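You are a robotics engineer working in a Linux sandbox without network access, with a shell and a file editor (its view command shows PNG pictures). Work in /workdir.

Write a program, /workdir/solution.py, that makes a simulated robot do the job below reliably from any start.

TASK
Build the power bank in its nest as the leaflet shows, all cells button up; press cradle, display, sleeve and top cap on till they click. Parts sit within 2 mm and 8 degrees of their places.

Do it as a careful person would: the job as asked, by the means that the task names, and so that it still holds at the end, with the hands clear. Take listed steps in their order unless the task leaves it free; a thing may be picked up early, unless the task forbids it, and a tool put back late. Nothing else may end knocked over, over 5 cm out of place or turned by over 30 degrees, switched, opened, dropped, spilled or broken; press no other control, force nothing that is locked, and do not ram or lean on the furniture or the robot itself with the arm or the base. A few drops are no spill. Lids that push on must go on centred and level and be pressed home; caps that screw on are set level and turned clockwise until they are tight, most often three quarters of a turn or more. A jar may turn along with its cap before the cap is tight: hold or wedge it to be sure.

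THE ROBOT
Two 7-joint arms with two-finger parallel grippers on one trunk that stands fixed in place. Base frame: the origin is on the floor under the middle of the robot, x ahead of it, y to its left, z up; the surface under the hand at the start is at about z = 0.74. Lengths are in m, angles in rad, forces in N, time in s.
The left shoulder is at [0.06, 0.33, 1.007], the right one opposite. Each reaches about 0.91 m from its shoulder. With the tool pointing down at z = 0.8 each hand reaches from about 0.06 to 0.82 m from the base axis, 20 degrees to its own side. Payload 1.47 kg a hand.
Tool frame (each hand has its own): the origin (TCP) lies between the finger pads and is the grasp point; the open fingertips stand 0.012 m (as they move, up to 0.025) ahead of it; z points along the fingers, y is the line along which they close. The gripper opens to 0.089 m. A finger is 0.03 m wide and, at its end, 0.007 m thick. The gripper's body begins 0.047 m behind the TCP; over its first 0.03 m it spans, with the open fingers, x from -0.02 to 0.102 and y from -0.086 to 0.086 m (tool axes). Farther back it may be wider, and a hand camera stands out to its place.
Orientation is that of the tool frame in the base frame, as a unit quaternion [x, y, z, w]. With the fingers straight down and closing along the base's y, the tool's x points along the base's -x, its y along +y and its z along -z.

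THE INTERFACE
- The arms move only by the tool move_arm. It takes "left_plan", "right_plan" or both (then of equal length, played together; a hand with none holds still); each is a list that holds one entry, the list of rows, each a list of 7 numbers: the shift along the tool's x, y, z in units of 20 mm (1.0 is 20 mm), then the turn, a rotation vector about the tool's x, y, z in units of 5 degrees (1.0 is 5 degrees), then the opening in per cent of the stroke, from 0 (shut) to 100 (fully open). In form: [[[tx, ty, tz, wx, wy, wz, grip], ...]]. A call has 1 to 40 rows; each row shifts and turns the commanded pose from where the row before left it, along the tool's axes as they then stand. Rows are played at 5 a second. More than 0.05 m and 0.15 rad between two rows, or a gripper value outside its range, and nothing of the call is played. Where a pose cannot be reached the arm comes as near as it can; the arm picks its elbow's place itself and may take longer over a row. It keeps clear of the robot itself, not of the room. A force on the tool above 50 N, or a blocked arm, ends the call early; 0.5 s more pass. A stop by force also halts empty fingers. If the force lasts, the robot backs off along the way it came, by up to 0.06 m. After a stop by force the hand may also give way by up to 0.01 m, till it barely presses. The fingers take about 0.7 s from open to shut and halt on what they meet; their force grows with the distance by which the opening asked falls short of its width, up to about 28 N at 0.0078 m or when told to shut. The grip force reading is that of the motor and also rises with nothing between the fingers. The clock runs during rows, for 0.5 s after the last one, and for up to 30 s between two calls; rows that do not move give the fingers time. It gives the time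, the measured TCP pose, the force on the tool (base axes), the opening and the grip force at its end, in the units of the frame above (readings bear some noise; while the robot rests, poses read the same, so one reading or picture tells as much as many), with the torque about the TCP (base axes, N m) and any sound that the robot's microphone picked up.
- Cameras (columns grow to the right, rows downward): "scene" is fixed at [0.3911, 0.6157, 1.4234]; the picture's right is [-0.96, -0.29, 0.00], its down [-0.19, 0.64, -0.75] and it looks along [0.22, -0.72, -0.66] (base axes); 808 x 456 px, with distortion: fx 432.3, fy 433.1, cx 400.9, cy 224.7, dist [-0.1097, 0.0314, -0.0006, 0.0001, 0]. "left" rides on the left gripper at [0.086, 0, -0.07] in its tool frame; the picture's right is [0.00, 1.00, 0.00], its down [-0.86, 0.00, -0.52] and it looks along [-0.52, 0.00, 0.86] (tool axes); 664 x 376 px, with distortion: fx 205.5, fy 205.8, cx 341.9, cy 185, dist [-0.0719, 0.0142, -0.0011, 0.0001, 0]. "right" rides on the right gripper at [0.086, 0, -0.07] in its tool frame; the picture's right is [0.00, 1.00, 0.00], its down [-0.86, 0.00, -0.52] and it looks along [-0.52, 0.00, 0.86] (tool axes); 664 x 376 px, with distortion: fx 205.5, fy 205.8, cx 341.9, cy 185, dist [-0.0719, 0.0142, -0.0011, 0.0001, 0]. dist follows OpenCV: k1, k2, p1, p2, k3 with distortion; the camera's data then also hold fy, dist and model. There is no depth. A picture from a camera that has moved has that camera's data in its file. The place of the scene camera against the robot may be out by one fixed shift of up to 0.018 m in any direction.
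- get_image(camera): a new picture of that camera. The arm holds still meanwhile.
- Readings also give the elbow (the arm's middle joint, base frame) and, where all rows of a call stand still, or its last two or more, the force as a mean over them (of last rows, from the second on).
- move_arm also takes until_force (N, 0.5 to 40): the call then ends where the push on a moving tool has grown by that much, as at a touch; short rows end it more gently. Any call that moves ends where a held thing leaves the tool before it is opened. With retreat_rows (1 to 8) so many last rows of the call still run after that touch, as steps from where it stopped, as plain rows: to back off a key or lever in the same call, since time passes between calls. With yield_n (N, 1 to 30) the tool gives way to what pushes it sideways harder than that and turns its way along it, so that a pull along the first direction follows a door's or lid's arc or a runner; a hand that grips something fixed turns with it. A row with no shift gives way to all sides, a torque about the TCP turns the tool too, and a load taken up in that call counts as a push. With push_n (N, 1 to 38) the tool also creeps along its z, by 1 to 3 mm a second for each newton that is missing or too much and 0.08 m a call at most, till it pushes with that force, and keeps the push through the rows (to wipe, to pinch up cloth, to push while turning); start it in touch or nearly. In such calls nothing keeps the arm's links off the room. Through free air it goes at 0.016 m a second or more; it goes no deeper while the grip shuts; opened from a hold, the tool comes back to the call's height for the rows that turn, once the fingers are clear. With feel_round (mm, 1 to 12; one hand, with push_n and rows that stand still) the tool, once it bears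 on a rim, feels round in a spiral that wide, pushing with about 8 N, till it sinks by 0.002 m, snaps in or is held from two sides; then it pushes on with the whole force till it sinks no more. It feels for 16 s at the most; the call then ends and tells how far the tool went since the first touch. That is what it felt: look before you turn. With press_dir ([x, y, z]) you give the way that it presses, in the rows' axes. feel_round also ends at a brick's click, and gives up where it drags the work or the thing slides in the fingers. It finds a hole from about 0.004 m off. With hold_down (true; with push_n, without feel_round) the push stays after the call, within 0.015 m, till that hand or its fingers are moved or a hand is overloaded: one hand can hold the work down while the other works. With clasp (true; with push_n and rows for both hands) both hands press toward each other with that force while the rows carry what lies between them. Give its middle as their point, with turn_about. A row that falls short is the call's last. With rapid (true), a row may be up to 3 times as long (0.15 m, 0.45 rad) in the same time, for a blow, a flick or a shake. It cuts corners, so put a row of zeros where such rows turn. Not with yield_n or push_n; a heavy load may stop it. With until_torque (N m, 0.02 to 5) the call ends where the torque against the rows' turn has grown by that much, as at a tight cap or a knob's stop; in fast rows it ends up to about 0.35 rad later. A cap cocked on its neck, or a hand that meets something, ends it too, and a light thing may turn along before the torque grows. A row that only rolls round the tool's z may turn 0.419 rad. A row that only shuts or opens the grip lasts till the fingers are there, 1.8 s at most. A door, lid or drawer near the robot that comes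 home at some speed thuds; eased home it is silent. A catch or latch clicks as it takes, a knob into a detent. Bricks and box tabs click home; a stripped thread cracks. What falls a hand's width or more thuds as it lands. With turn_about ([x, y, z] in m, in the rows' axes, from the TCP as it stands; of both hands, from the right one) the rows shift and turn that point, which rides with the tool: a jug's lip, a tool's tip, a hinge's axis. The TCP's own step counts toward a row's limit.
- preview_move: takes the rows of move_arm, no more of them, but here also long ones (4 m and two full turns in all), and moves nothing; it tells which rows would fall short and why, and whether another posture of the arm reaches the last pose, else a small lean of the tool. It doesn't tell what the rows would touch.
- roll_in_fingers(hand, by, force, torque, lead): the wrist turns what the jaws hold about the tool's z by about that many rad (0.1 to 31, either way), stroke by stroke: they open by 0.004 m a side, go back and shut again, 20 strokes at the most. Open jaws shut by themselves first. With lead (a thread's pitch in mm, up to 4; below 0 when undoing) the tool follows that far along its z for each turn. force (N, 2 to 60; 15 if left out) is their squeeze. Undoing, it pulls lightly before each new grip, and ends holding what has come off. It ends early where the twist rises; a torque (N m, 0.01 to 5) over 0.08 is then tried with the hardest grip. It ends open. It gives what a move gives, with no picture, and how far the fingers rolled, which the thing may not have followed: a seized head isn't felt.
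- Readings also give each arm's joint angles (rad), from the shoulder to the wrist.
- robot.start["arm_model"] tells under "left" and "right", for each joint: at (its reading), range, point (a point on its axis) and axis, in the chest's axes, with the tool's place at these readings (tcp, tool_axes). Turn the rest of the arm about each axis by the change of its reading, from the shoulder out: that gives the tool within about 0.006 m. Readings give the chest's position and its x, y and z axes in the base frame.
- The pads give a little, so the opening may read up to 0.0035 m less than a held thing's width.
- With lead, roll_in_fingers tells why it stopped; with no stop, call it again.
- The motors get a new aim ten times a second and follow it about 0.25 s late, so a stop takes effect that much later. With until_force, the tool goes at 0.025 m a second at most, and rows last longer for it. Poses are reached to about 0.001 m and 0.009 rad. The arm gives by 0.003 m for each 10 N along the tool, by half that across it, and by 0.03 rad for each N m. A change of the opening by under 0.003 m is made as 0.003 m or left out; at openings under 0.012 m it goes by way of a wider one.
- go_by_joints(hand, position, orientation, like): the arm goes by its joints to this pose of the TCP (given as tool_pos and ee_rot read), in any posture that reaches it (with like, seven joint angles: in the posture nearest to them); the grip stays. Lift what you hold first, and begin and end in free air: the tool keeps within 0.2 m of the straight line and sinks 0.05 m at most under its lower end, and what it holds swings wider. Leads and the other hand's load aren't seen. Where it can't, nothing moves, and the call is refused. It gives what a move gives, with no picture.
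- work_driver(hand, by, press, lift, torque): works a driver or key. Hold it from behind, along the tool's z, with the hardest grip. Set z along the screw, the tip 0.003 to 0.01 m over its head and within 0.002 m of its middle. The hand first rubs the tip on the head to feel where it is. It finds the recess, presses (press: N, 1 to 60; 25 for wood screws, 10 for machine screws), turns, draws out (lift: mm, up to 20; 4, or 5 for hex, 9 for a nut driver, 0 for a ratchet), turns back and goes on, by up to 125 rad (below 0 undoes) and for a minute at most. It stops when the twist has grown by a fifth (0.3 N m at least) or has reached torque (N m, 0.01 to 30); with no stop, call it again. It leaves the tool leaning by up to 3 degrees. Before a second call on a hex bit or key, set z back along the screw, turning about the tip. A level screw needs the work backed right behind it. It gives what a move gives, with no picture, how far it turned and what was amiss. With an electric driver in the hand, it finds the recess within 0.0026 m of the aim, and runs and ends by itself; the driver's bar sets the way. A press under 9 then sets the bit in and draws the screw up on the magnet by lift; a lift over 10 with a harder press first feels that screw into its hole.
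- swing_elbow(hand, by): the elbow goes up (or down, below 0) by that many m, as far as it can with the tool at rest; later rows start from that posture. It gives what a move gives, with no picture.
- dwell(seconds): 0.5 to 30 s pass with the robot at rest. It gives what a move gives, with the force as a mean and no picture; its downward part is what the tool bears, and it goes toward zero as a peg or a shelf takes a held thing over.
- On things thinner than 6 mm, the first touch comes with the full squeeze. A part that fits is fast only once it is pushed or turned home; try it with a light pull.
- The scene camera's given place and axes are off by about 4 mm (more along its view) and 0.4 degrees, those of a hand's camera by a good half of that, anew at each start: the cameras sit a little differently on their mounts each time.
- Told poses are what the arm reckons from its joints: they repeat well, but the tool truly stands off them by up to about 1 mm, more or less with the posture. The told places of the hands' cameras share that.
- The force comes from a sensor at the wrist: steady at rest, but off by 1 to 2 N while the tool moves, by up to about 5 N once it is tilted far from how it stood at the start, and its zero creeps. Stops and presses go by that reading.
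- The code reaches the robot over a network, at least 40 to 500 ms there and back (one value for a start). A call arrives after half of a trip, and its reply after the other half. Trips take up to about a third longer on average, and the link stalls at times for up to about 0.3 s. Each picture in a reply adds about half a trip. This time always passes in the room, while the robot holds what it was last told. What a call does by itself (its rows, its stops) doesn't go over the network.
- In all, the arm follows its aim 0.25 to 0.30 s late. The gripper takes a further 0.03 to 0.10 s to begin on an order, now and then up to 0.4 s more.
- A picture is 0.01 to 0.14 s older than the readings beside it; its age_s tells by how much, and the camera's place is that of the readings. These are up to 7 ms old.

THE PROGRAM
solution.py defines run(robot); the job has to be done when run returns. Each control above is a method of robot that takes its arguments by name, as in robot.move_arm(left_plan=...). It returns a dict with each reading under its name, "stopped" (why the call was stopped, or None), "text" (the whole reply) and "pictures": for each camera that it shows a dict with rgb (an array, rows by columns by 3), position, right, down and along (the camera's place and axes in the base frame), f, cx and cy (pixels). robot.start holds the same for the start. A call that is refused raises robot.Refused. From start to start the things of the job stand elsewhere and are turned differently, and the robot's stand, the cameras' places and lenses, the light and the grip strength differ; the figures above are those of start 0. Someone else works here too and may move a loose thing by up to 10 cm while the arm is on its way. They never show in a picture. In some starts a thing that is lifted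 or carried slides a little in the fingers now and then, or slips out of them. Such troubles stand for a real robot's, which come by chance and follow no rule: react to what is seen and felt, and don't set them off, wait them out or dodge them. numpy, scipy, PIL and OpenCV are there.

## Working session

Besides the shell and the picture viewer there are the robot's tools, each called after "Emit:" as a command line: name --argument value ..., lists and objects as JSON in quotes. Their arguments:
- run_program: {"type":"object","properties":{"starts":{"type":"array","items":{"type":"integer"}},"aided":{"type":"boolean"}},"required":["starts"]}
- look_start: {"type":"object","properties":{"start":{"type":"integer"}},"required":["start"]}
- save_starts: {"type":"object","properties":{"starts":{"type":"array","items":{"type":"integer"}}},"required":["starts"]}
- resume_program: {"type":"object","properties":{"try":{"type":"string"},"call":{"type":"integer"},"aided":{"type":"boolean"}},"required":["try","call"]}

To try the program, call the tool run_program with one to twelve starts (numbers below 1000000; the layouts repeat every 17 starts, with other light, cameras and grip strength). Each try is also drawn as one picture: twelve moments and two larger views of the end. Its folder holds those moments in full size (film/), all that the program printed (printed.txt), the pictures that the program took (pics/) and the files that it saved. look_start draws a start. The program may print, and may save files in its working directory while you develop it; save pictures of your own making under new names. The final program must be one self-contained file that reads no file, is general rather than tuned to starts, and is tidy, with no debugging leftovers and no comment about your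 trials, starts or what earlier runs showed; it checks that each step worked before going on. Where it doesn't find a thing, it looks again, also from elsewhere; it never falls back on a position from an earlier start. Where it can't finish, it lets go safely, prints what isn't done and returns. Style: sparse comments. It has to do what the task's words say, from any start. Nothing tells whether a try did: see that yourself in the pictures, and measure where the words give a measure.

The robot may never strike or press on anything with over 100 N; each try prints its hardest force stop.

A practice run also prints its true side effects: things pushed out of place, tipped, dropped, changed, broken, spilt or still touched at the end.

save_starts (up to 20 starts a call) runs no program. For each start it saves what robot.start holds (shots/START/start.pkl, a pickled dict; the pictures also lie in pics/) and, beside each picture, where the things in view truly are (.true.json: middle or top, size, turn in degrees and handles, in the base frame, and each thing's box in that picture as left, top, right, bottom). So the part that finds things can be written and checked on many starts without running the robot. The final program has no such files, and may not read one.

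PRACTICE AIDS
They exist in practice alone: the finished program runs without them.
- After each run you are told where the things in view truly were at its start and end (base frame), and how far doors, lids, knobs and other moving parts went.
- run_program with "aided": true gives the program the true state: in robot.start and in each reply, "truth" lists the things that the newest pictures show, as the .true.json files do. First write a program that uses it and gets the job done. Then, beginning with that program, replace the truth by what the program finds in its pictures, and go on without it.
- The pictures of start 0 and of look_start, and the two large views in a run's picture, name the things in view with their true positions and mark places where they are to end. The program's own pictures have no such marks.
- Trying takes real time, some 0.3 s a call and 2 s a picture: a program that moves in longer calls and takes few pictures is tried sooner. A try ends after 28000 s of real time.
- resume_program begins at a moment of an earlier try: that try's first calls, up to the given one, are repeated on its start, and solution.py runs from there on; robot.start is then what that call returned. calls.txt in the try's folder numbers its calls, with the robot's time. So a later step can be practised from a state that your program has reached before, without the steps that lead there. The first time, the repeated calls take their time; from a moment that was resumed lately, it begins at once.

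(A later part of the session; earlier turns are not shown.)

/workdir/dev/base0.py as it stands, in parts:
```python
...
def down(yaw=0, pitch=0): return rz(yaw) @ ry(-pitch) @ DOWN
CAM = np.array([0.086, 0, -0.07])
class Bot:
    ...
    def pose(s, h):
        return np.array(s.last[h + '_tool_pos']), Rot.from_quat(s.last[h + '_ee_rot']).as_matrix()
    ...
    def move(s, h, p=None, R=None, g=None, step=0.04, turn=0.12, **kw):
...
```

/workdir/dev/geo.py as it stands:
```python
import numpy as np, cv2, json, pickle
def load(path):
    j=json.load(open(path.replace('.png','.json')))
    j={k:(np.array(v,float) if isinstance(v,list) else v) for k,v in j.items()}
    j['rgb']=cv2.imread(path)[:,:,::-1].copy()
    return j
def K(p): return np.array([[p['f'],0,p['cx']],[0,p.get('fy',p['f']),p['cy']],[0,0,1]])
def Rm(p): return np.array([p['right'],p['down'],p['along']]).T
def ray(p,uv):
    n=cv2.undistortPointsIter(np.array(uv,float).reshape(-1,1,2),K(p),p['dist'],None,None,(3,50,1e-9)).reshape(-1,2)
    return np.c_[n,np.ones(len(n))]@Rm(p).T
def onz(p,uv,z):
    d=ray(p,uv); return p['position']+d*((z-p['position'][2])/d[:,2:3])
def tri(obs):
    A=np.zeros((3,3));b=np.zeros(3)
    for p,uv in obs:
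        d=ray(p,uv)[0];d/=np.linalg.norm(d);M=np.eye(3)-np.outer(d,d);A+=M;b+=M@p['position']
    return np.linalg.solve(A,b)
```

View /tmp/leaf0.png

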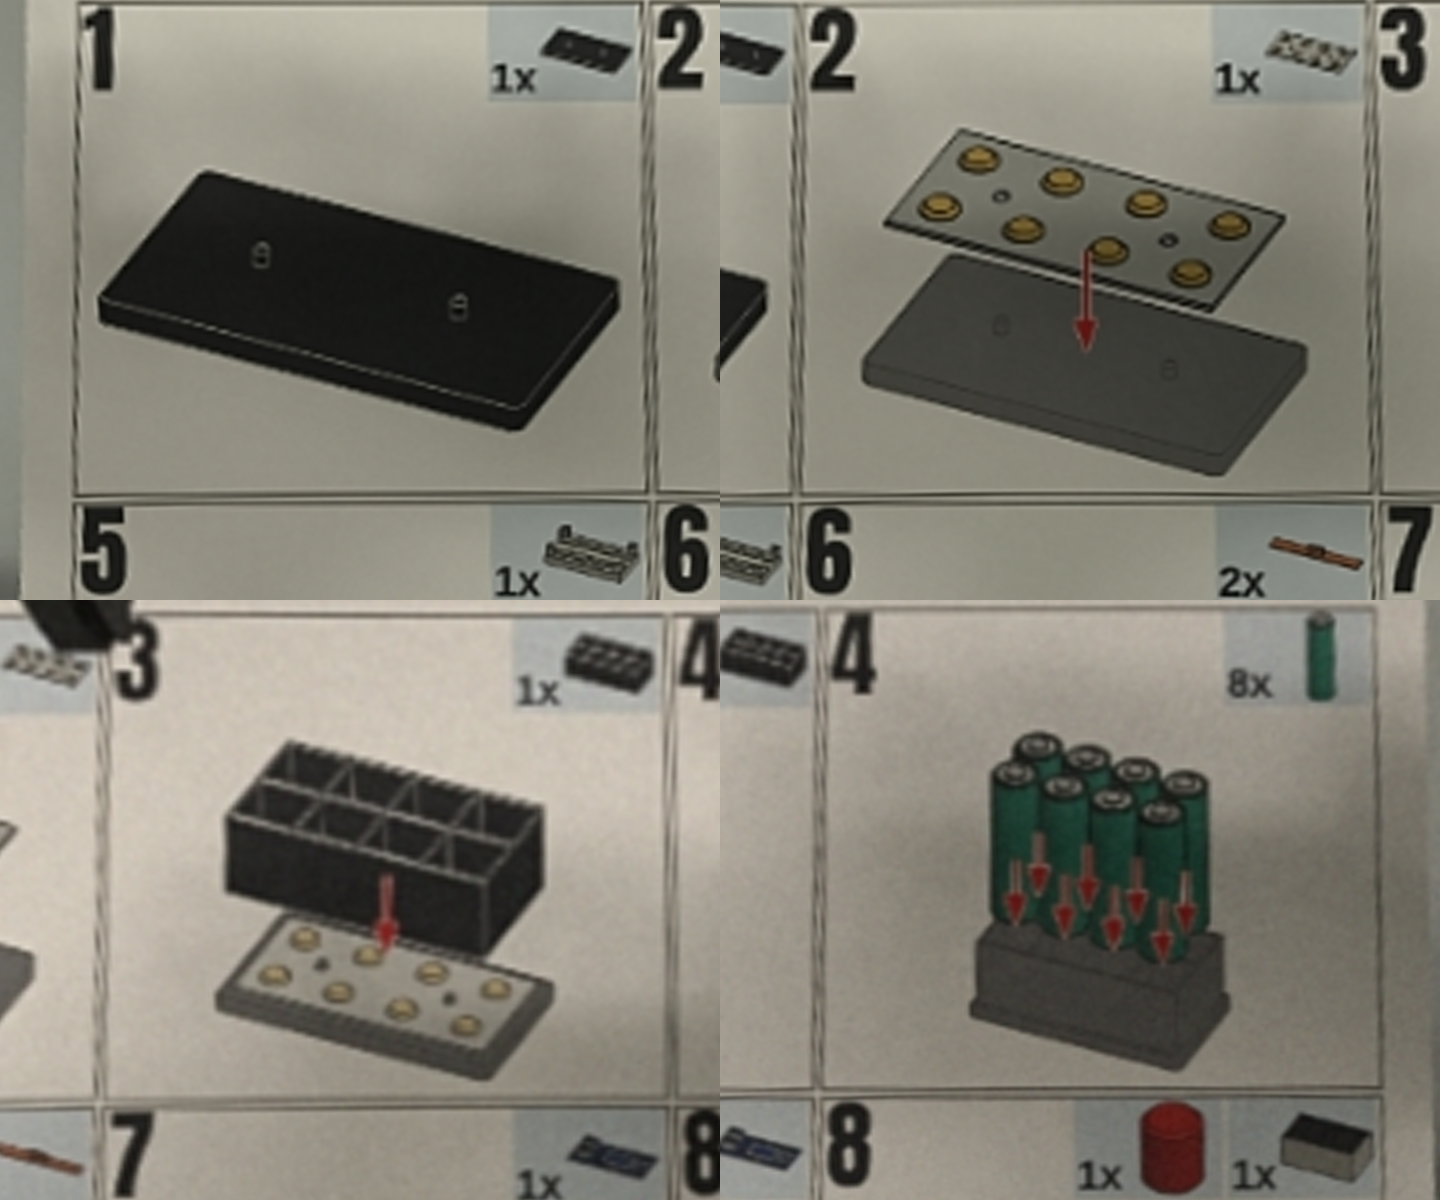

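View /tmp/leaf1.png

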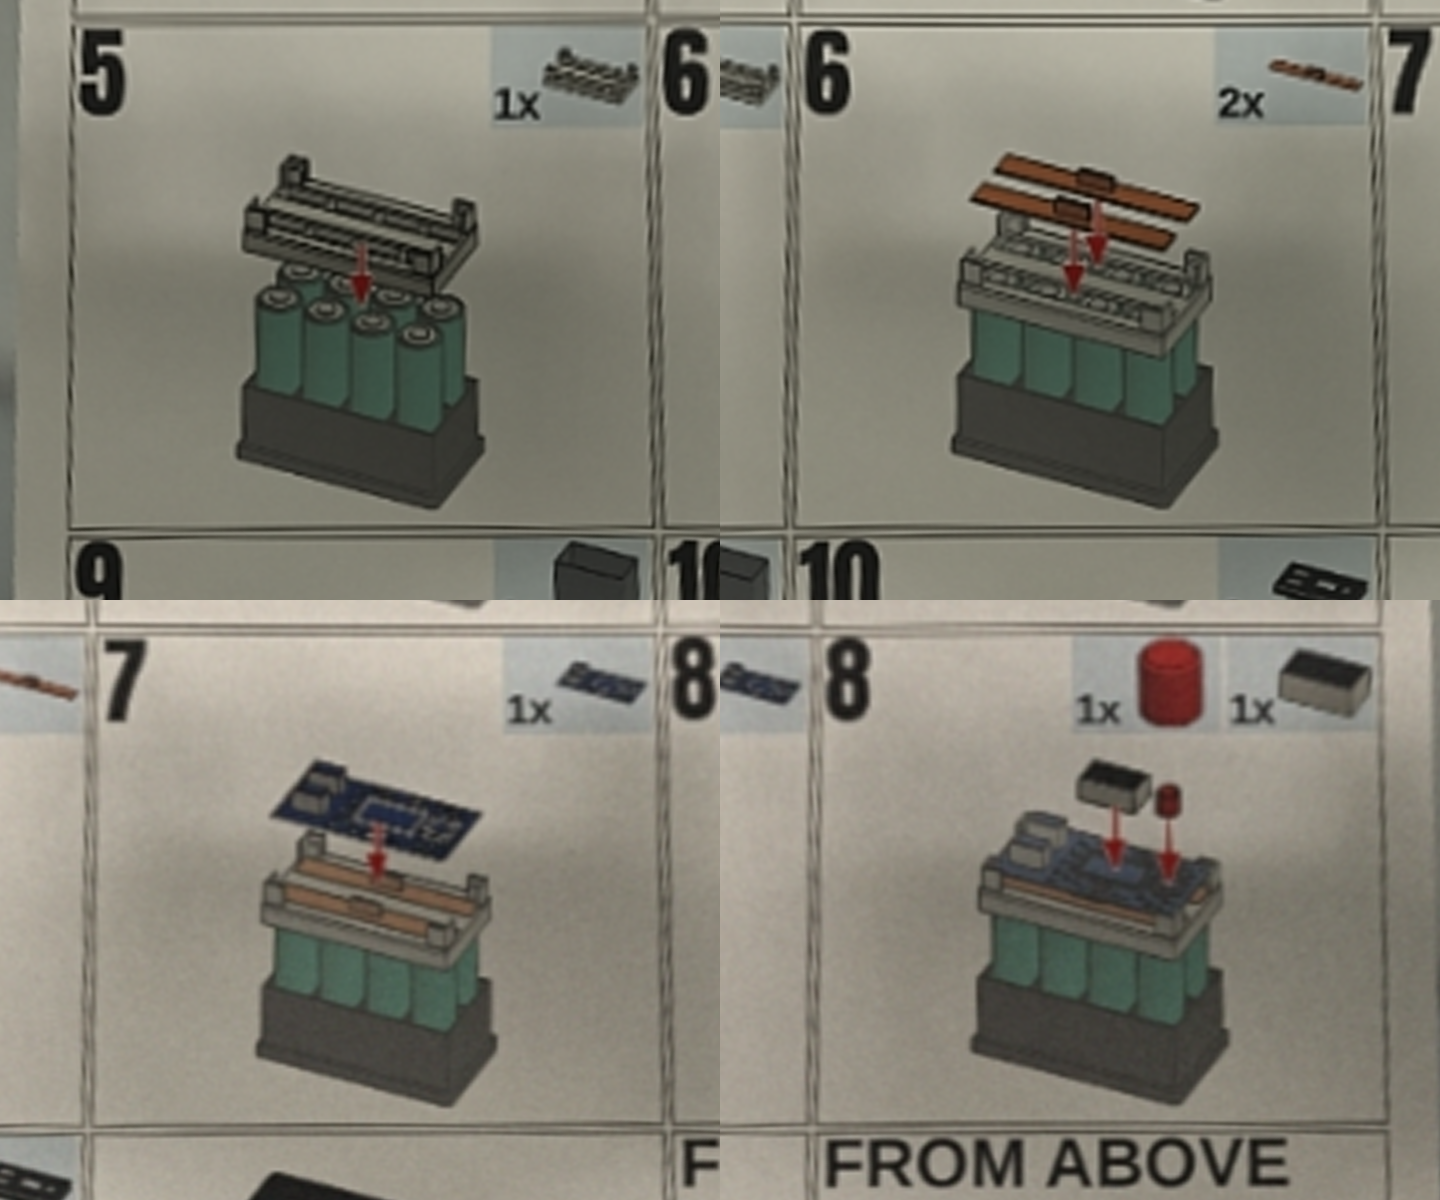

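View /tmp/leaf2.png

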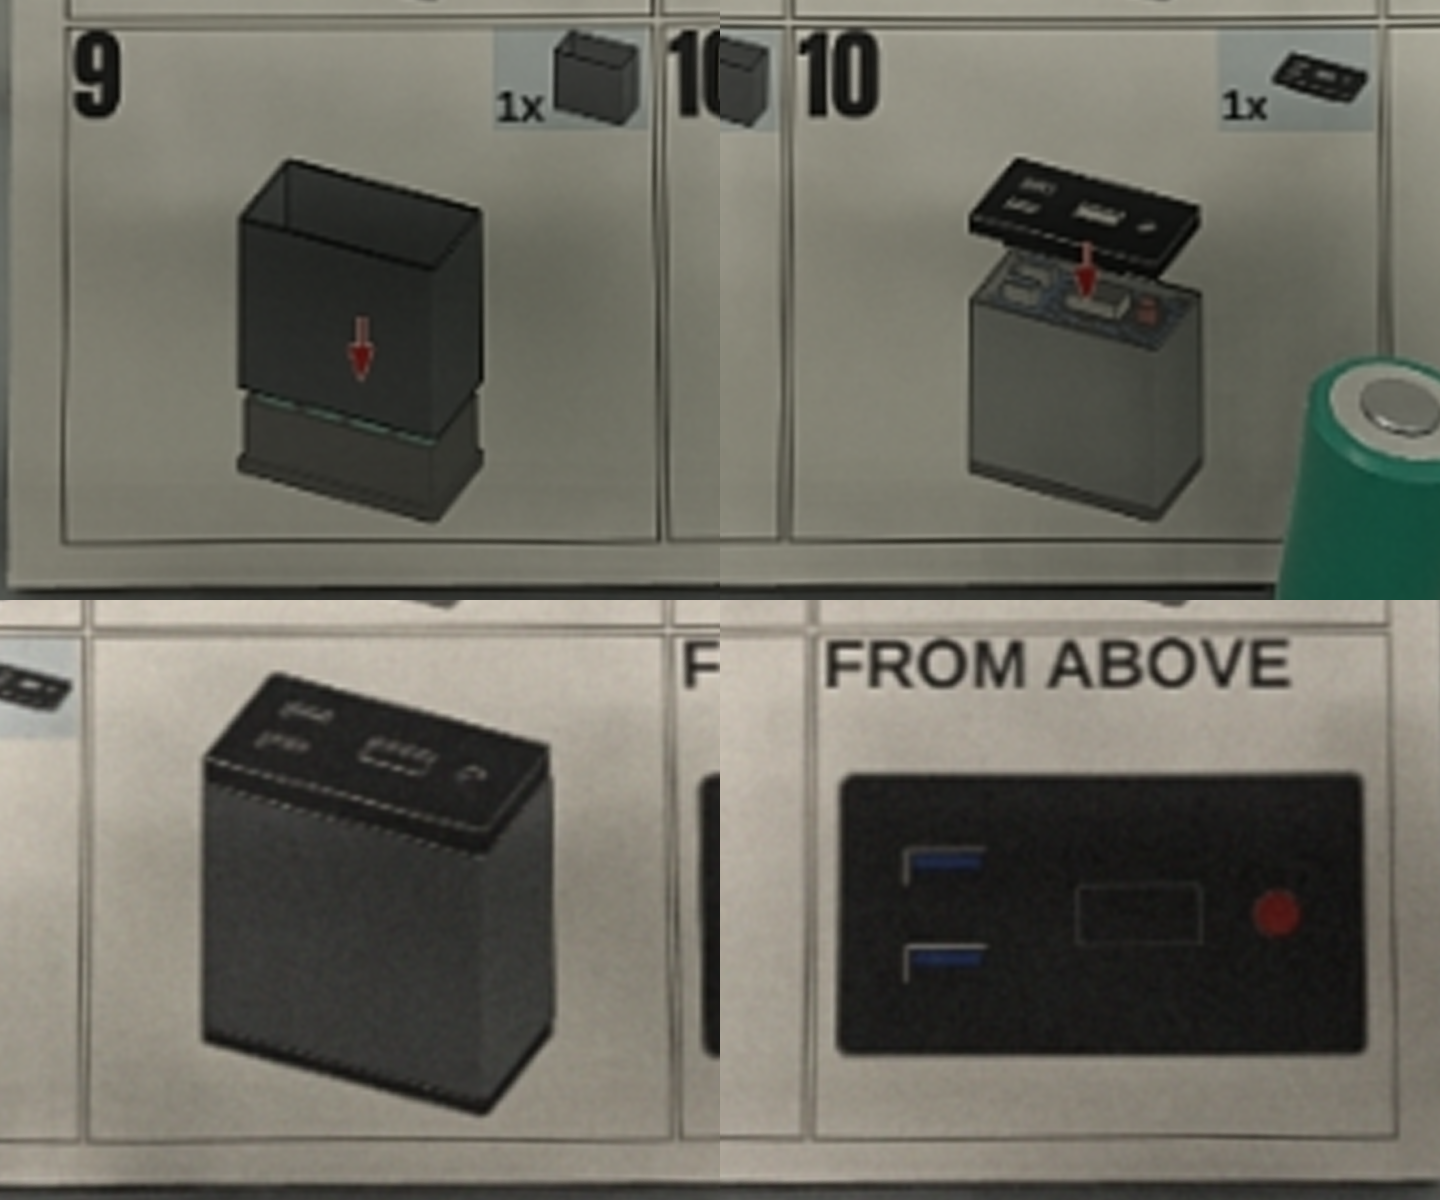

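View /workdir/runs/003_start2/film.png

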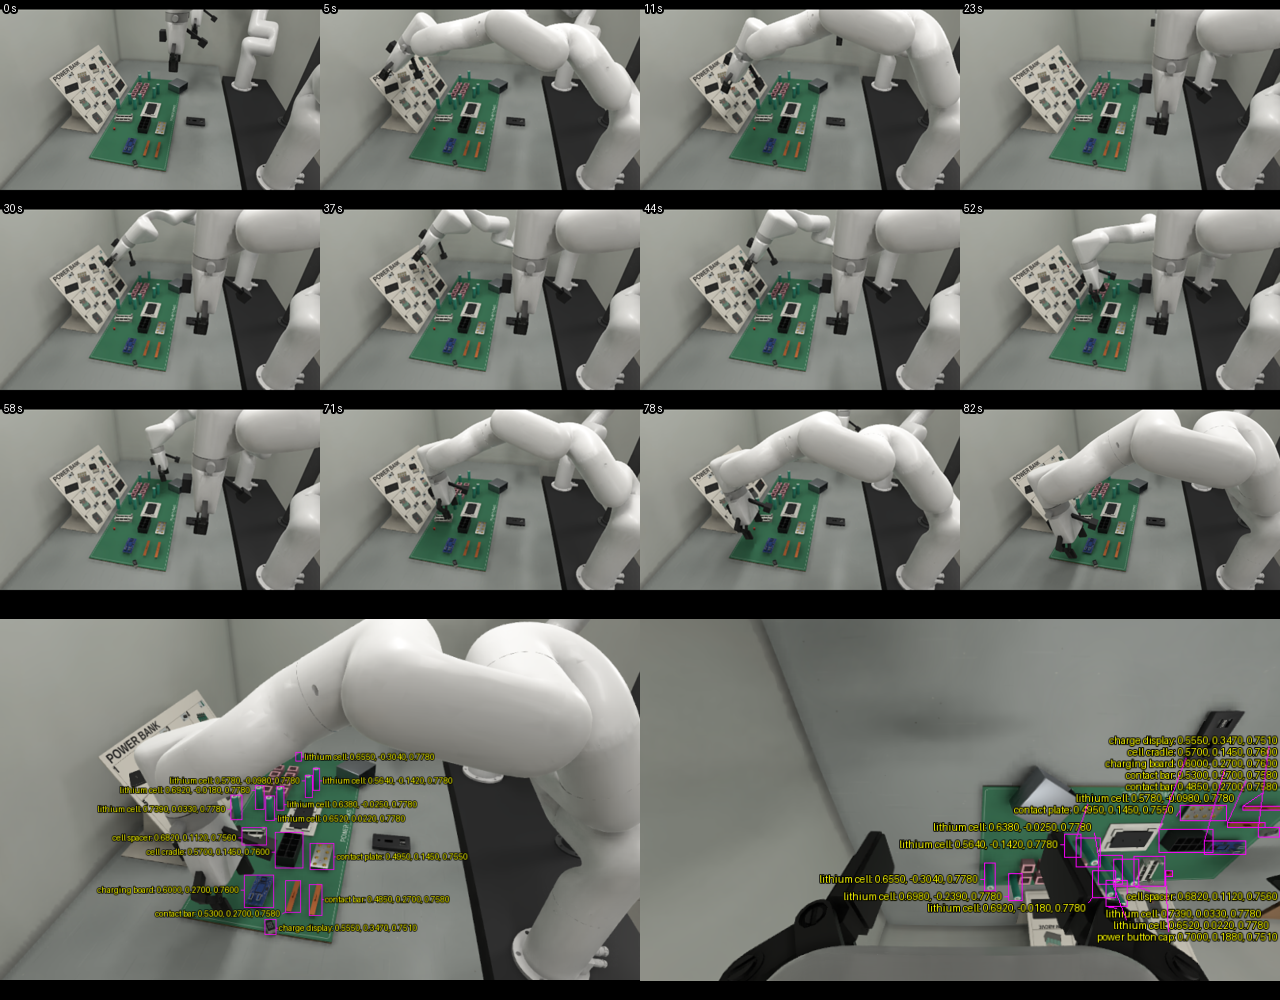

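```bash
cd /workdir/runs/003_start2/pics && python3 -c "
import cv2,numpy as np
fs=['041_right','043_right','046_right','048_right','052_left','055_left','057_left','062_left','064_left','066_left']
ims=[cv2.imread(f+'.png') for f in fs]
cv2.imwrite('/tmp/a.png',np.vstack([np.hstack(ims[i*2:i*2+2]) for i in range(3)]))
cv2.imwrite('/tmp/b.png',np.vstack([np.hstack(ims[i*2:i*2+2]) for i in range(3,5)]))
"
```

```text
(no output)
```

View /tmp/a.png

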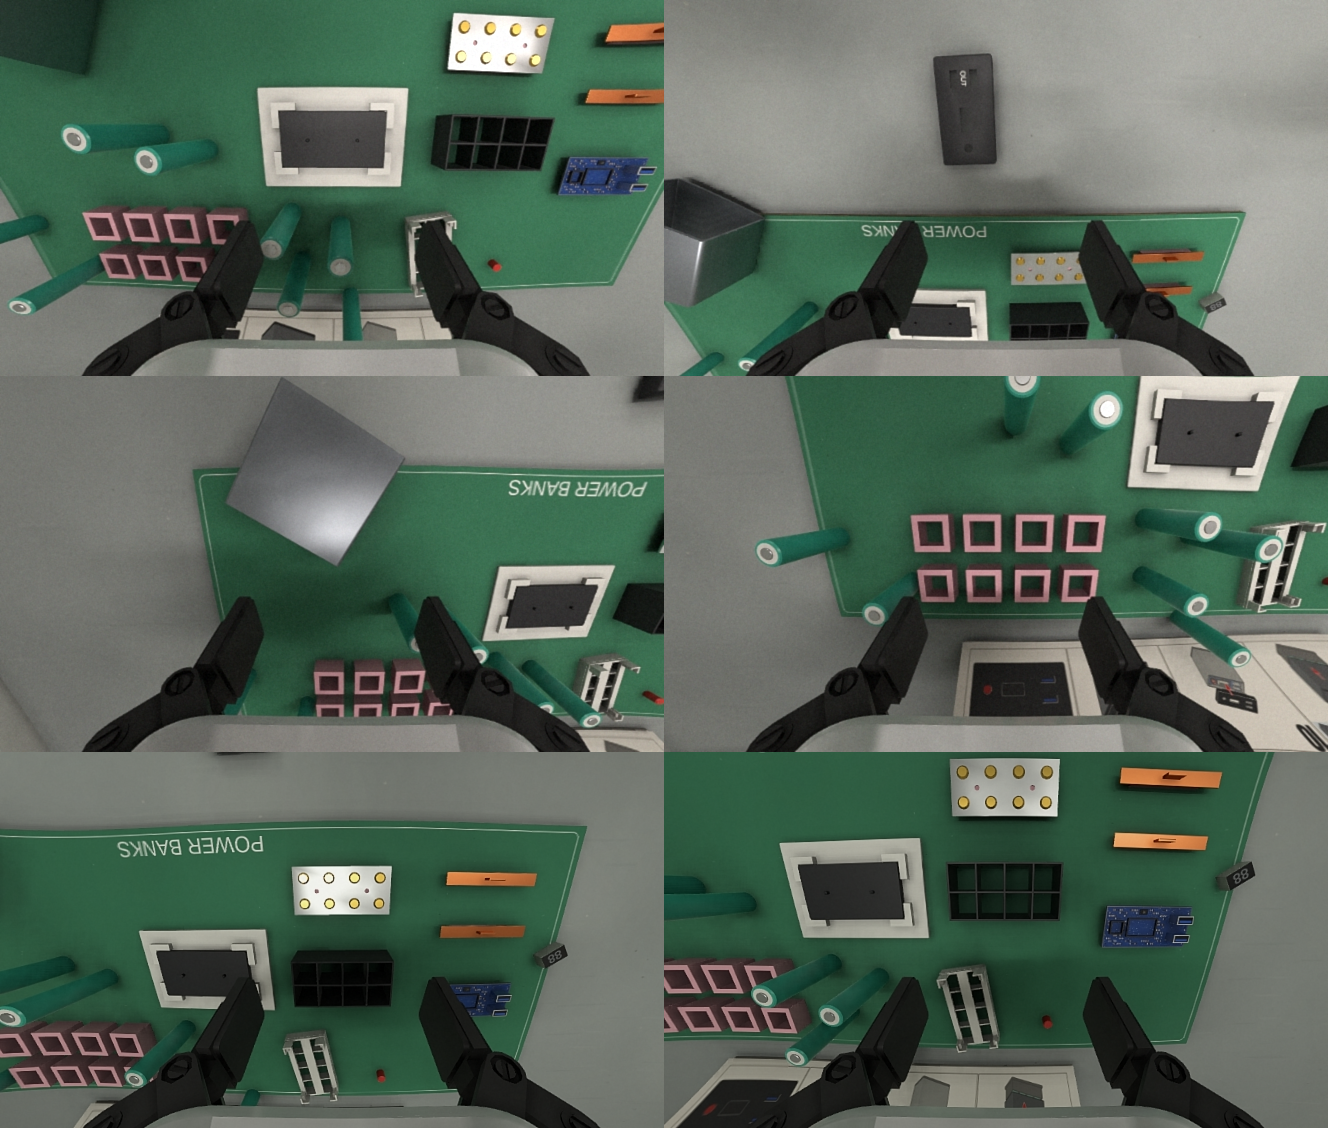

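View /tmp/b.png

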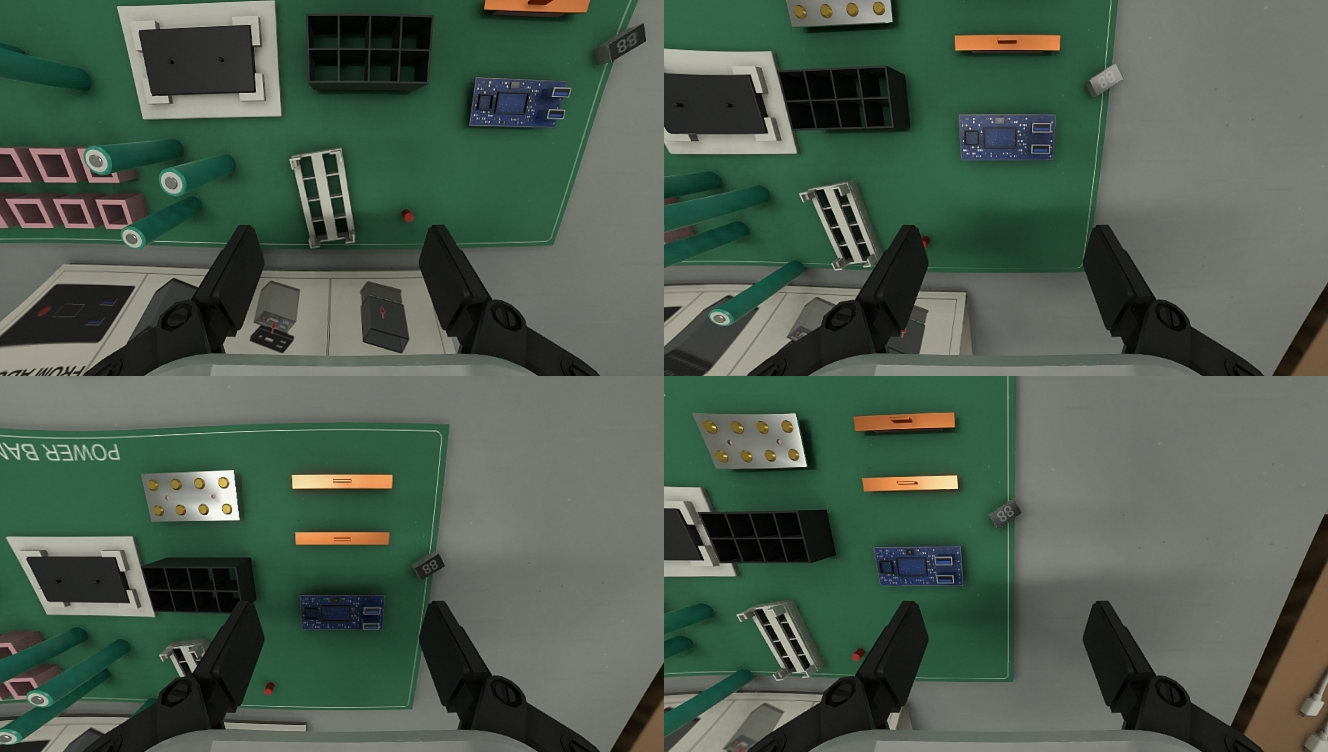

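```bash
cd /workdir && which gcc g++ cc clang; cat > dev/rec.py <<'EOF'
import pickle, numpy as np
class Rec:
    """dev wrapper: logs every call and reply (without pixels)"""
    def __init__(s, robot):
        s._r = robot; s.start = robot.start; s.Refused = robot.Refused; s.n = 0
        s.f = open('log.pkl', 'wb'); s._log('start', {}, robot.start)
    def _log(s, name, kw, r):
        d = {k: v for k, v in r.items() if k != 'pictures'}
        d['pictures'] = {c: {k: v for k, v in p.items() if k != 'rgb'} for c, p in r.get('pictures', {}).items()}
        pickle.dump((s.n, name, kw, d), s.f); s.f.flush()
    def __getattr__(s, name):
        def f(**kw):
            r = getattr(s._r, name)(**kw); s.n += 1; s._log(name, kw, r); return r
        return f
def read(d):
    out = []
    with open(d + '/log.pkl', 'rb') as f:
        while True:
            try: out.append(pickle.load(f))
            except EOFError: return out
EOF
cat >> dev/base0.py <<'EOF'
sys.path.insert(0, '/workdir/dev')
from rec import Rec
class Kin:
    def __init__(s, start, h):
        m = start['arm_model'][h]; C = np.array(start['chest axes']).T; c = np.array(start['chest position'])
        s.at = np.array(m['at']); s.lim = np.array(m['range'])
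        s.pt = np.array(m['point']) @ C.T + c; s.ax = np.array(m['axis']) @ C.T
        s.ax /= np.linalg.norm(s.ax, axis=1)[:, None]
        s.tcp = C @ m['tcp'] + c; s.R = C @ np.array(m['tool_axes']).T
    def fk(s, q):
        R = np.eye(3); t = np.zeros(3); P = []; A = []
        Q = Rot.from_rotvec(s.ax * (q - s.at)[:, None]).as_matrix()
        for i in range(7):
            P.append(R @ s.pt[i] + t); A.append(R @ s.ax[i])
            t = t + R @ (s.pt[i] - Q[i] @ s.pt[i]); R = R @ Q[i]
        return R @ s.tcp + t, R @ s.R, np.array(P), np.array(A)
    def ik(s, p, R, q):
        q = np.array(q, float); q[2] = 0; free = [0, 1, 3, 4, 5, 6]
        for it in range(100):
            x, X, P, A = s.fk(q)
            e = np.r_[p - x, 0.3 * Rot.from_matrix(R @ X.T).as_rotvec()]
            if np.linalg.norm(e) < 1e-5: break
            J = np.vstack([np.cross(A, x - P).T, 0.3 * A.T])[:, free]
            d = J.T @ np.linalg.solve(J @ J.T + 1e-4 * np.eye(6), e)
            q[free] += d * min(1, 0.3 / np.abs(d).max())
        return q, np.linalg.norm(e)
EOF
cat dev/base0.py > solution.py; cat >> solution.py <<'EOF'
def run(robot):
    robot = Rec(robot)
    b = Bot(robot)
    K = {h: Kin(robot.start, h) for h in ('left', 'right')}
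    def show(h, tag=''):
        r = b.last; print(tag, r['t'], r[h + '_tool_pos'], r[h + '_ee_rot'], r[h + '_joint angles'], r[h + '_elbow'], r['stopped'])
    h = 'right'
    p, R = b.pose(h)
    q, e = K[h].ik(p, R, b.last[h + '_joint angles']); print(q, e)
    b.last = robot.go_by_joints(hand=h, position=list(p), orientation=b.last[h + '_ee_rot'], like=[float(v) for v in q]); show(h, 'gbj'); print(b.last['text'][-400:])
    for p, yaw in (([0.5, -0.3, 0.95], -30), ([0.6, -0.1, 0.95], -90), ([0.6, -0.4, 0.9], -90), ([0.35, -0.33, 1.0], -90), ([0.6, 0.0, 0.92], -180), ([0.33, -0.3, 1.0], -90)):
        print(b.move(h, p, down(yaw))); show(h)
    h = 'left'
    b.move(h, [0.55, 0.1, 0.9], down(90)); show(h)
    for i in range(3):
        b.last = robot.move_arm(left_plan=[[[0, 0, 0, 0, 0, 0, 100]]]); show(h, 'zero')
    for d in (0.2, 0.2, 0.2, 0.2, 0.2, -0.2, -0.2, -0.2, -0.2, -0.2, 1, -1):
        b.last = robot.move_arm(left_plan=[[[d / 20, 0, 0, 0, 0, 0, 100]]]); show(h, 'x%.1f' % d)
    for d in (0.2, 0.2, 0.2, -0.2, -0.2, -0.2):
        b.last = robot.move_arm(left_plan=[[[0, d / 20, 0, 0, 0, 0, 100]]]); show(h, 'y%.1f' % d)
    for d in (10, 10, 10, -10, -10, -10):
        b.last = robot.move_arm(left_plan=[[[0, 0, d / 20, 0, 0, 0, 100]]]); show(h, 'z%.1f' % d)
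    for i in range(4):
        print(b.move(h, [0.55, 0.1, 0.9], down(90))); show(h)
    r = robot.preview_move(left_plan=[[[0, -15, 0, 0, 0, 0, 100]]]); print(r)
    c = np.array([0.495, 0.145, 0.756])
    for h, sg in (('left', 1), ('right', -1)):
        for yaw, z, pitch in ((0, 0.86, 0), (0, 0.80, 0), (45, 0.85, 0), (90, 0.85, 0), (90, 0.80, 0), (90, 0.85, -20), (135, 0.85, 0), (180, 0.85, 0), (180, 0.85, 15), (225, 0.85, 0), (270, 0.85, 0), (270, 0.80, 0), (270, 0.9, 0)):
            print(h, yaw, b.move(h, [c[0], c[1], z], down(sg * yaw, pitch)))
            b.last = robot.dwell(seconds=0.5)
            robot.get_image(camera=h)
        b.move(h, [0.4, sg * 0.25, 1.0], down(sg * 180))
        b.move(h, [0.35, sg * 0.3, 1.0], down(sg * 90))
    # look at the right hand with the left camera
    b.move('right', [0.45, -0.03, 0.93], down(-90))
    b.move('left', [0.40, 0.25, 1.0], down(180)); b.move('left', [0.45, 0.25, 1.0], down(270))
    R = down(270, 50); print(b.move('left', np.array([0.45, 0.26, 0.97]) - R @ CAM, R))
    b.move('right', [0.45, 0.0, 0.93], down(-180)); b.move('right', [0.45, 0.07, 0.93], down(-270))
    for g in (100, 60, 30, 0):
        b.move('right', g=g); b.last = robot.dwell(seconds=0.5); print(g, b.last['right_opening'], b.last['right_grip_force']); robot.get_image(camera='left')
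    b.move('right', [0.45, 0.05, 0.93], down(-180)); b.last = robot.dwell(seconds=0.5); robot.get_image(camera='left')
EOF
```

```text
which: no gcc in (/usr/local/sbin:/usr/local/bin:/usr/sbin:/usr/bin:/sbin:/bin)
which: no g++ in (/usr/local/sbin:/usr/local/bin:/usr/sbin:/usr/bin:/sbin:/bin)
which: no cc in (/usr/local/sbin:/usr/local/bin:/usr/sbin:/usr/bin:/sbin:/bin)
which: no clang in (/usr/local/sbin:/usr/local/bin:/usr/sbin:/usr/bin:/sbin:/bin)
```

Emit:
run_program --starts '[2]' --aided true

```text
start 2: the program ran to its end; ended at 210 s after 143 calls; force stops 0; side effects: none; picture: runs/004_start2/film.png
truly, at the start (base frame, m): contact plate middle [0.495, 0.145, 0.755], turned -90.0 degrees; lithium cell middle [0.692, -0.018, 0.778], turned 59.0 degrees; lithium cell middle [0.638, -0.025, 0.778], turned -165.0 degrees; lithium cell middle [0.739, 0.033, 0.778], turned 79.0 degrees; lithium cell middle [0.655, -0.304, 0.778], turned 73.0 degrees; lithium cell middle [0.652, 0.022, 0.778], turned -6.0 degrees; lithium cell middle [0.578, -0.098, 0.778], turned -131.0 degrees; lithium cell middle [0.564, -0.142, 0.778], turned -80.0 degrees; lithium cell middle [0.698, -0.239, 0.778], turned -132.0 degrees; cell spacer middle [0.682, 0.112, 0.756], turned -171.0 degrees; contact bar middle [0.485, 0.27, 0.758], turned -90.0 degrees; contact bar middle [0.53, 0.27, 0.758], turned -90.0 degrees; charging board middle [0.6, 0.27, 0.76], turned -90.0 degrees; power button cap middle [0.7, 0.188, 0.751], turned -147.0 degrees; cell cradle middle [0.57, 0.145, 0.76], turned -90.0 degrees; charge display middle [0.555, 0.347, 0.751], turned -56.0 degrees
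truly, at the end (base frame, m): contact plate middle [0.495, 0.145, 0.755], turned -90.0 degrees; lithium cell middle [0.692, -0.018, 0.778], turned 59.0 degrees; lithium cell middle [0.638, -0.025, 0.778], turned -165.0 degrees; lithium cell middle [0.739, 0.033, 0.778], turned 79.0 degrees; lithium cell middle [0.655, -0.304, 0.778], turned 73.0 degrees; lithium cell middle [0.652, 0.022, 0.778], turned -6.0 degrees; lithium cell middle [0.578, -0.098, 0.778], turned -131.0 degrees; lithium cell middle [0.564, -0.142, 0.778], turned -80.0 degrees; lithium cell middle [0.698, -0.239, 0.778], turned -132.0 degrees; cell spacer middle [0.682, 0.112, 0.756], turned -171.0 degrees; contact bar middle [0.485, 0.27, 0.758], turned -90.0 degrees; contact bar middle [0.53, 0.27, 0.758], turned -90.0 degrees; charging board middle [0.6, 0.27, 0.76], turned -90.0 degrees; power button cap middle [0.7, 0.188, 0.751], turned -147.0 degrees; cell cradle middle [0.57, 0.145, 0.76], turned -90.0 degrees; charge display middle [0.555, 0.347, 0.751], turned -56.0 degrees
0.76], 'size': [0.083, 0.042, 0.028], 'yaw': -90.0, 'tilt': 0, 'foot_top_z': [0.746, 0.774]}, {'name': 'charge display', 'centre': [0.555, 0.347, 0.751], 'size': [0.024, 0.014, 0.01], 'yaw': -56.0, 'tilt': 0, 'foot_top_z': [0.746, 0.756]}], 'pictures': {}}
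left 0 (np.float64(9.999999999998899e-05), np.float64(0.36236911925846355))
left 0 (np.float64(0.0002999999999999762), np.float64(0.36236911925846355))
left 45 (np.float64(0.00024494897427829084), np.float64(0.13401815574921586))
left 90 (np.float64(0.0005099019513592767), np.float64(0.22921742682830823))
left 90 (np.float64(0.000787400787401172), np.float64(0.18108431260708993))
left 90 (np.float64(0.0014071247279469805), np.float64(0.5204063474747107))
left 135 (np.float64(0.001019803902718597), np.float64(0.25772477285076223))
left 180 (np.float64(0.0002999999999999762), np.float64(0.19847820387380408))
left 180 (np.float64(0.00041231056256174755), np.float64(0.2433804631175204))
left 225 (np.float64(0.00029999999999998545), np.float64(0.17972088510786738))
left 270 (np.float64(0.0005744562646538459), np.float64(0.22921742682830823))
left 270 (np.float64(0.001048808848170184), np.float64(0.47910166466189386))
left 270 (np.float64(0.0006164414002968432), np.float64(0.2807326807306164))
right 0 (np.float64(0.0011045361017187351), np.float64(0.42876035241801636))
right 0 (np.float64(0.0012884098726725149), np.float64(0.2806902870644475))
right 45 (np.float64(0.00029999999999996696), np.float64(0.2937530024454064))
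right 90 (np.float64(0.0005099019513592441), np.float64(0.40491548443639963))
right 90 (np.float64(0.0008246211251235288), np.float64(0.1620813049629591))
right 90 (np.float64(0.0013416407864998833), np.float64(0.3309224928310195))
right 135 (np.float64(0.0007874007874011049), np.float64(0.4714035437639672))
right 180 (np.float64(0.000927361849549585), np.float64(0.34377364576003655))
right 180 (np.float64(0.0007615773105864309), np.float64(0.2649975958728067))
right 225 (np.float64(0.0005385164807134117), np.float64(0.23086146344055689))
right 270 (np.float64(0.0003605551275463592), np.float64(0.22921742682829027))
right 270 (np.float64(0.0007874007874011155), np.float64(0.19850818081258506))
right 270 (np.float64(0.0003162277660168558), np.float64(0.39701517022580457))
stopped stopped in row 14 (right hand): the arm was blocked; the commanded pose is now the measured one
(np.float64(0.00047757094645157577), np.float64(0.2837680798022354))
100 0.0888 0.1
60 0.0529 0.1
30 0.0269 0.2
0 0.0 22.1
```

```bash
cd /workdir; d=$(ls -d runs/* | tail -1); echo $d; sed 's/np.float64//g' $d/printed.txt | head -64 | cut -c1-700
```

```text
runs/004_start2
[ 0.2362 -0.4776  0.      2.1986 -0.      1.4206 -2.905 ] 6.517964321951733e-07
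gbj 2.1 [0.3889, -0.2506, 1.0697] [0.0, 1.0, 0.002, -0.002] [0.229, -0.475, 0.003, 2.197, 0.005, 1.422, -2.909] [-0.025, -0.35, 1.2921] None
s: [0.3889, -0.2506, 1.0697]
right_ee_rot: [0.0, 1.0, 0.002, -0.002]
right_contact_force: [-0.2, -0.1, 0.1]
right_ft_torque: [0.0, -0.02, 0.0]
right_opening: 0.0888
right_grip_force: 0.1
right_joint angles: [0.229, -0.475, 0.003, 2.197, 0.005, 1.422, -2.909]
right_elbow: [-0.025, -0.35, 1.2921]
chest position: [0.0002, 0.0001, 1.0069]
chest axes: [[1.0, 0.0, 0.0], [0.0, 1.0, 0.0], [0.0, 0.0, 1.0]]
((0.0016733200530681923), (0.5557405789323311))
 4.0 [0.501, -0.3012, 0.9506] [0.261, 0.965, -0.003, 0.003] [0.113, -0.075, -0.045, 2.175, -0.012, 1.038, -2.539] [0.0901, -0.329, 1.3029] None
((0.0015099668870541675), (0.22921742682829027))
 6.7 [0.599, -0.0992, 0.9508] [0.706, 0.708, -0.001, -0.001] [0.358, 0.408, 0.058, 1.55, -0.023, 1.187, -1.154] [0.2129, -0.27, 1.2549] None
((0.0012083045973594803), (0.3624238490272118))
 9.2 [0.6001, -0.3992, 0.8991] [0.707, 0.707, 0.003, -0.001] [-0.047, 0.312, -0.093, 1.845, 0.042, 0.984, -1.728] [0.199, -0.3409, 1.27] None
((0.0008660254037844202), (0.41322635278339637))
 11.5 [0.3495, -0.3307, 0.9999] [0.707, 0.707, 0.002, 0.003] [0.019, -0.661, -0.017, 2.524, -0.01, 1.272, -1.56] [-0.0778, -0.3341, 1.2711] None
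((0.0015937377450509938), (0.5954298482254861))
 15.2 [0.6005, 0.0002, 0.9185] [1.0, -0.001, -0.005, 0.001] [0.33, 0.635, 0.314, 1.318, -0.192, 1.227, 0.654] [0.257, -0.2449, 1.2131] None
((0.001593737745050904), (0.561461991705328))
 18.9 [0.3297, -0.3007, 0.9986] [0.705, 0.709, 0.004, 0.0] [0.089, -0.731, 0.012, 2.569, 0.014, 1.3, -1.482] [-0.0962, -0.3431, 1.26] None
 22.6 [0.5494, 0.0994, 0.9005] [-0.707, 0.707, 0.001, 0.001] [0.468, 0.3, -0.031, 1.855, 0.009, 0.988, -1.136] [0.1829, 0.27, 1.271] None
zero 23.6 [0.5496, 0.0997, 0.9005] [-0.706, 0.708, 0.0, 0.001] [0.468, 0.298, -0.03, 1.855, 0.007, 0.986, -1.14] [0.183, 0.27, 1.272] None
zero 24.7 [0.5496, 0.0997, 0.9005] [-0.706, 0.708, 0.0, 0.001] [0.468, 0.298, -0.03, 1.855, 0.007, 0.986, -1.14] [0.183, 0.27, 1.272] None
zero 25.7 [0.5496, 0.0997, 0.9005] [-0.706, 0.708, 0.0, 0.001] [0.468, 0.298, -0.03, 1.855, 0.007, 0.986, -1.14] [0.183, 0.27, 1.272] None
x0.2 26.8 [0.5496, 0.0997, 0.9005] [-0.706, 0.708, 0.0, 0.001] [0.468, 0.298, -0.03, 1.855, 0.007, 0.986, -1.14] [0.183, 0.27, 1.272] None
x0.2 27.9 [0.5497, 0.0989, 0.9004] [-0.706, 0.708, 0.0, 0.001] [0.469, 0.3, -0.03, 1.854, 0.007, 0.988, -1.138] [0.1828, 0.269, 1.2709] None
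x0.2 29.0 [0.5497, 0.099, 0.9004] [-0.706, 0.708, 0.0, 0.001] [0.468, 0.3, -0.03, 1.854, 0.007, 0.988, -1.138] [0.183, 0.2701, 1.2711] None
x0.2 30.0 [0.5497, 0.099, 0.9004] [-0.706, 0.708, 0.0, 0.001] [0.468, 0.3, -0.03, 1.854, 0.007, 0.988, -1.138] [0.183, 0.2701, 1.2711] None
x0.2 31.1 [0.5498, 0.099, 0.9004] [-0.706, 0.708, 0.0, 0.001] [0.468, 0.3, -0.03, 1.854, 0.007, 0.986, -1.138] [0.183, 0.2701, 1.2711] None
x-0.2 32.2 [0.5497, 0.099, 0.9004] [-0.706, 0.708, 0.0, 0.001] [0.468, 0.3, -0.03, 1.854, 0.007, 0.986, -1.138] [0.183, 0.2701, 1.2711] None
x-0.2 33.2 [0.5497, 0.099, 0.9004] [-0.706, 0.708, 0.0, 0.001] [0.468, 0.3, -0.03, 1.854, 0.007, 0.988, -1.138] [0.183, 0.2701, 1.2711] None
x-0.2 34.3 [0.5498, 0.099, 0.9004] [-0.706, 0.708, 0.0, 0.001] [0.468, 0.3, -0.03, 1.854, 0.007, 0.986, -1.138] [0.183, 0.2701, 1.2711] None
x-0.2 35.4 [0.5498, 0.099, 0.9004] [-0.706, 0.708, 0.0, 0.001] [0.468, 0.3, -0.03, 1.854, 0.007, 0.986, -1.138] [0.183, 0.2701, 1.2711] None
x-0.2 36.6 [0.5498, 0.0998, 0.9006] [-0.706, 0.708, 0.0, 0.001] [0.468, 0.298, -0.03, 1.855, 0.007, 0.986, -1.14] [0.1831, 0.27, 1.2721] None
x1.0 37.6 [0.5499, 0.0988, 0.9004] [-0.706, 0.708, 0.0, 0.001] [0.468, 0.3, -0.03, 1.854, 0.007, 0.988, -1.138] [0.1828, 0.27, 1.271] None
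x-1.0 38.7 [0.5498, 0.1001, 0.9005] [-0.706, 0.708, 0.0, 0.001] [0.468, 0.298, -0.03, 1.855, 0.007, 0.986, -1.14] [0.183, 0.2701, 1.2719] None
y0.2 39.7 [0.5497, 0.1, 0.9004] [-0.706, 0.708, 0.0, 0.001] [0.468, 0.298, -0.03, 1.855, 0.007, 0.986, -1.14] [0.183, 0.2701, 1.2719] None
y0.2 40.8 [0.5497, 0.1, 0.9004] [-0.706, 0.708, 0.0, 0.001] [0.468, 0.298, -0.03, 1.855, 0.007, 0.986, -1.14] [0.183, 0.2701, 1.2719] None
y0.2 41.9 [0.5497, 0.1, 0.9004] [-0.706, 0.708, 0.0, 0.001] [0.468, 0.298, -0.03, 1.855, 0.007, 0.986, -1.14] [0.183, 0.2701, 1.2719] None
y-0.2 43.0 [0.5497, 0.1, 0.9004] [-0.706, 0.708, 0.0, 0.001] [0.468, 0.298, -0.03, 1.855, 0.007, 0.986, -1.14] [0.183, 0.2701, 1.2719] None
y-0.2 44.1 [0.5497, 0.1, 0.9004] [-0.706, 0.708, 0.0, 0.001] [0.468, 0.298, -0.03, 1.855, 0.007, 0.986, -1.14] [0.183, 0.2701, 1.2719] None
y-0.2 45.2 [0.5497, 0.1, 0.9004] [-0.706, 0.708, 0.0, 0.001] [0.468, 0.298, -0.03, 1.855, 0.007, 0.986, -1.14] [0.183, 0.2701, 1.2719] None
z10.0 46.3 [0.549, 0.0996, 0.8907] [-0.706, 0.708, 0.0, 0.001] [0.466, 0.311, -0.028, 1.869, 0.007, 0.962, -1.138] [0.1848, 0.2691, 1.27] None
z10.0 47.4 [0.5498, 0.1, 0.8807] [-0.706, 0.708, 0.0, 0.001] [0.464, 0.325, -0.028, 1.88, 0.007, 0.937, -1.14] [0.1892, 0.2669, 1.268] None
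z10.0 48.5 [0.5501, 0.0997, 0.8708] [-0.706, 0.708, 0.0, 0.001] [0.464, 0.34, -0.026, 1.89, 0.009, 0.911, -1.14] [0.1919, 0.2651, 1.266] None
z-10.0 49.6 [0.5496, 0.1, 0.8802] [-0.706, 0.708, 0.0, 0.001] [0.463, 0.325, -0.024, 1.883, 0.007, 0.935, -1.138] [0.189, 0.2668, 1.268] None
z-10.0 50.6 [0.5495, 0.0993, 0.8911] [-0.706, 0.708, 0.0, 0.001] [0.463, 0.311, -0.024, 1.869, 0.005, 0.962, -1.136] [0.185, 0.269, 1.2698] None
z-10.0 51.7 [0.5492, 0.0999, 0.9003] [-0.707, 0.708, 0.0, 0.001] [0.461, 0.298, -0.023, 1.857, 0.005, 0.986, -1.136] [0.1831, 0.27, 1.272] None
((0.000489897948556593), (0.1985081808125643))
 52.8 [0.5504, 0.0998, 0.8998] [-0.706, 0.708, 0.0, 0.001] [0.461, 0.302, -0.023, 1.854, 0.005, 0.986, -1.138] [0.1841, 0.27, 1.2708] None
((0.001095445115010318), (0.5252001275125566))
 54.7 [0.5504, 0.0998, 0.901] [0.709, -0.705, -0.002, 0.003] [0.459, 0.305, -0.023, 1.845, 0.01, 0.998, -1.134] [0.1841, 0.27, 1.2708] None
((0.0007810249675907375), (0.1985081808125643))
 56.5 [0.5494, 0.0997, 0.8996] [-0.706, 0.708, 0.0, 0.001] [0.461, 0.3, -0.023, 1.859, 0.005, 0.983, -1.136] [0.1829, 0.2698, 1.2711] None
((0.0006164414002969378), (0.1985081808125643))
 57.6 [0.5501, 0.1001, 0.8994] [-0.706, 0.708, 0.0, 0.001] [0.461, 0.302, -0.023, 1.855, 0.005, 0.984, -1.138] [0.1839, 0.27, 1.2709] None
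{'stopped': None, 'text': 'left hand would fall short: row 1 (row 1: the arm is stretched; short by 0.117 m and 0.0 rad; no clear posture reaches the last pose from here)', 'left hand would fall short': 'row 1 (row 1: the arm is stretched; short by 0.117 m and 0.0 rad; no clear posture reaches the last pose from here)', 'truth': [{'name': 'contact plate', 'centre': [0.495, 0.145, 0.755], 'size': [0.079, 0.038, 0.003], 'yaw': -90.0, 'tilt': 0, 'foot_top_z': [0.754, 0.757]}, {'name': 'lithium cell', 'centre': [0.692, -0.018, 0.778], 'size': [0.018, 0.018, 0.065], 'yaw': 59.0, 'tilt': 0, 'foot_top_z': [0.746, 0.811]}, {'name': 'lithium cell', 'centre': [0.638, -0.025, 0.778], 'size': [0.018, 0.
left 0 ((9.999999999998899e-05), (0.36236911925846355))
left 0 ((0.0002999999999999762), (0.36236911925846355))
left 45 ((0.00024494897427829084), (0.13401815574921586))
```

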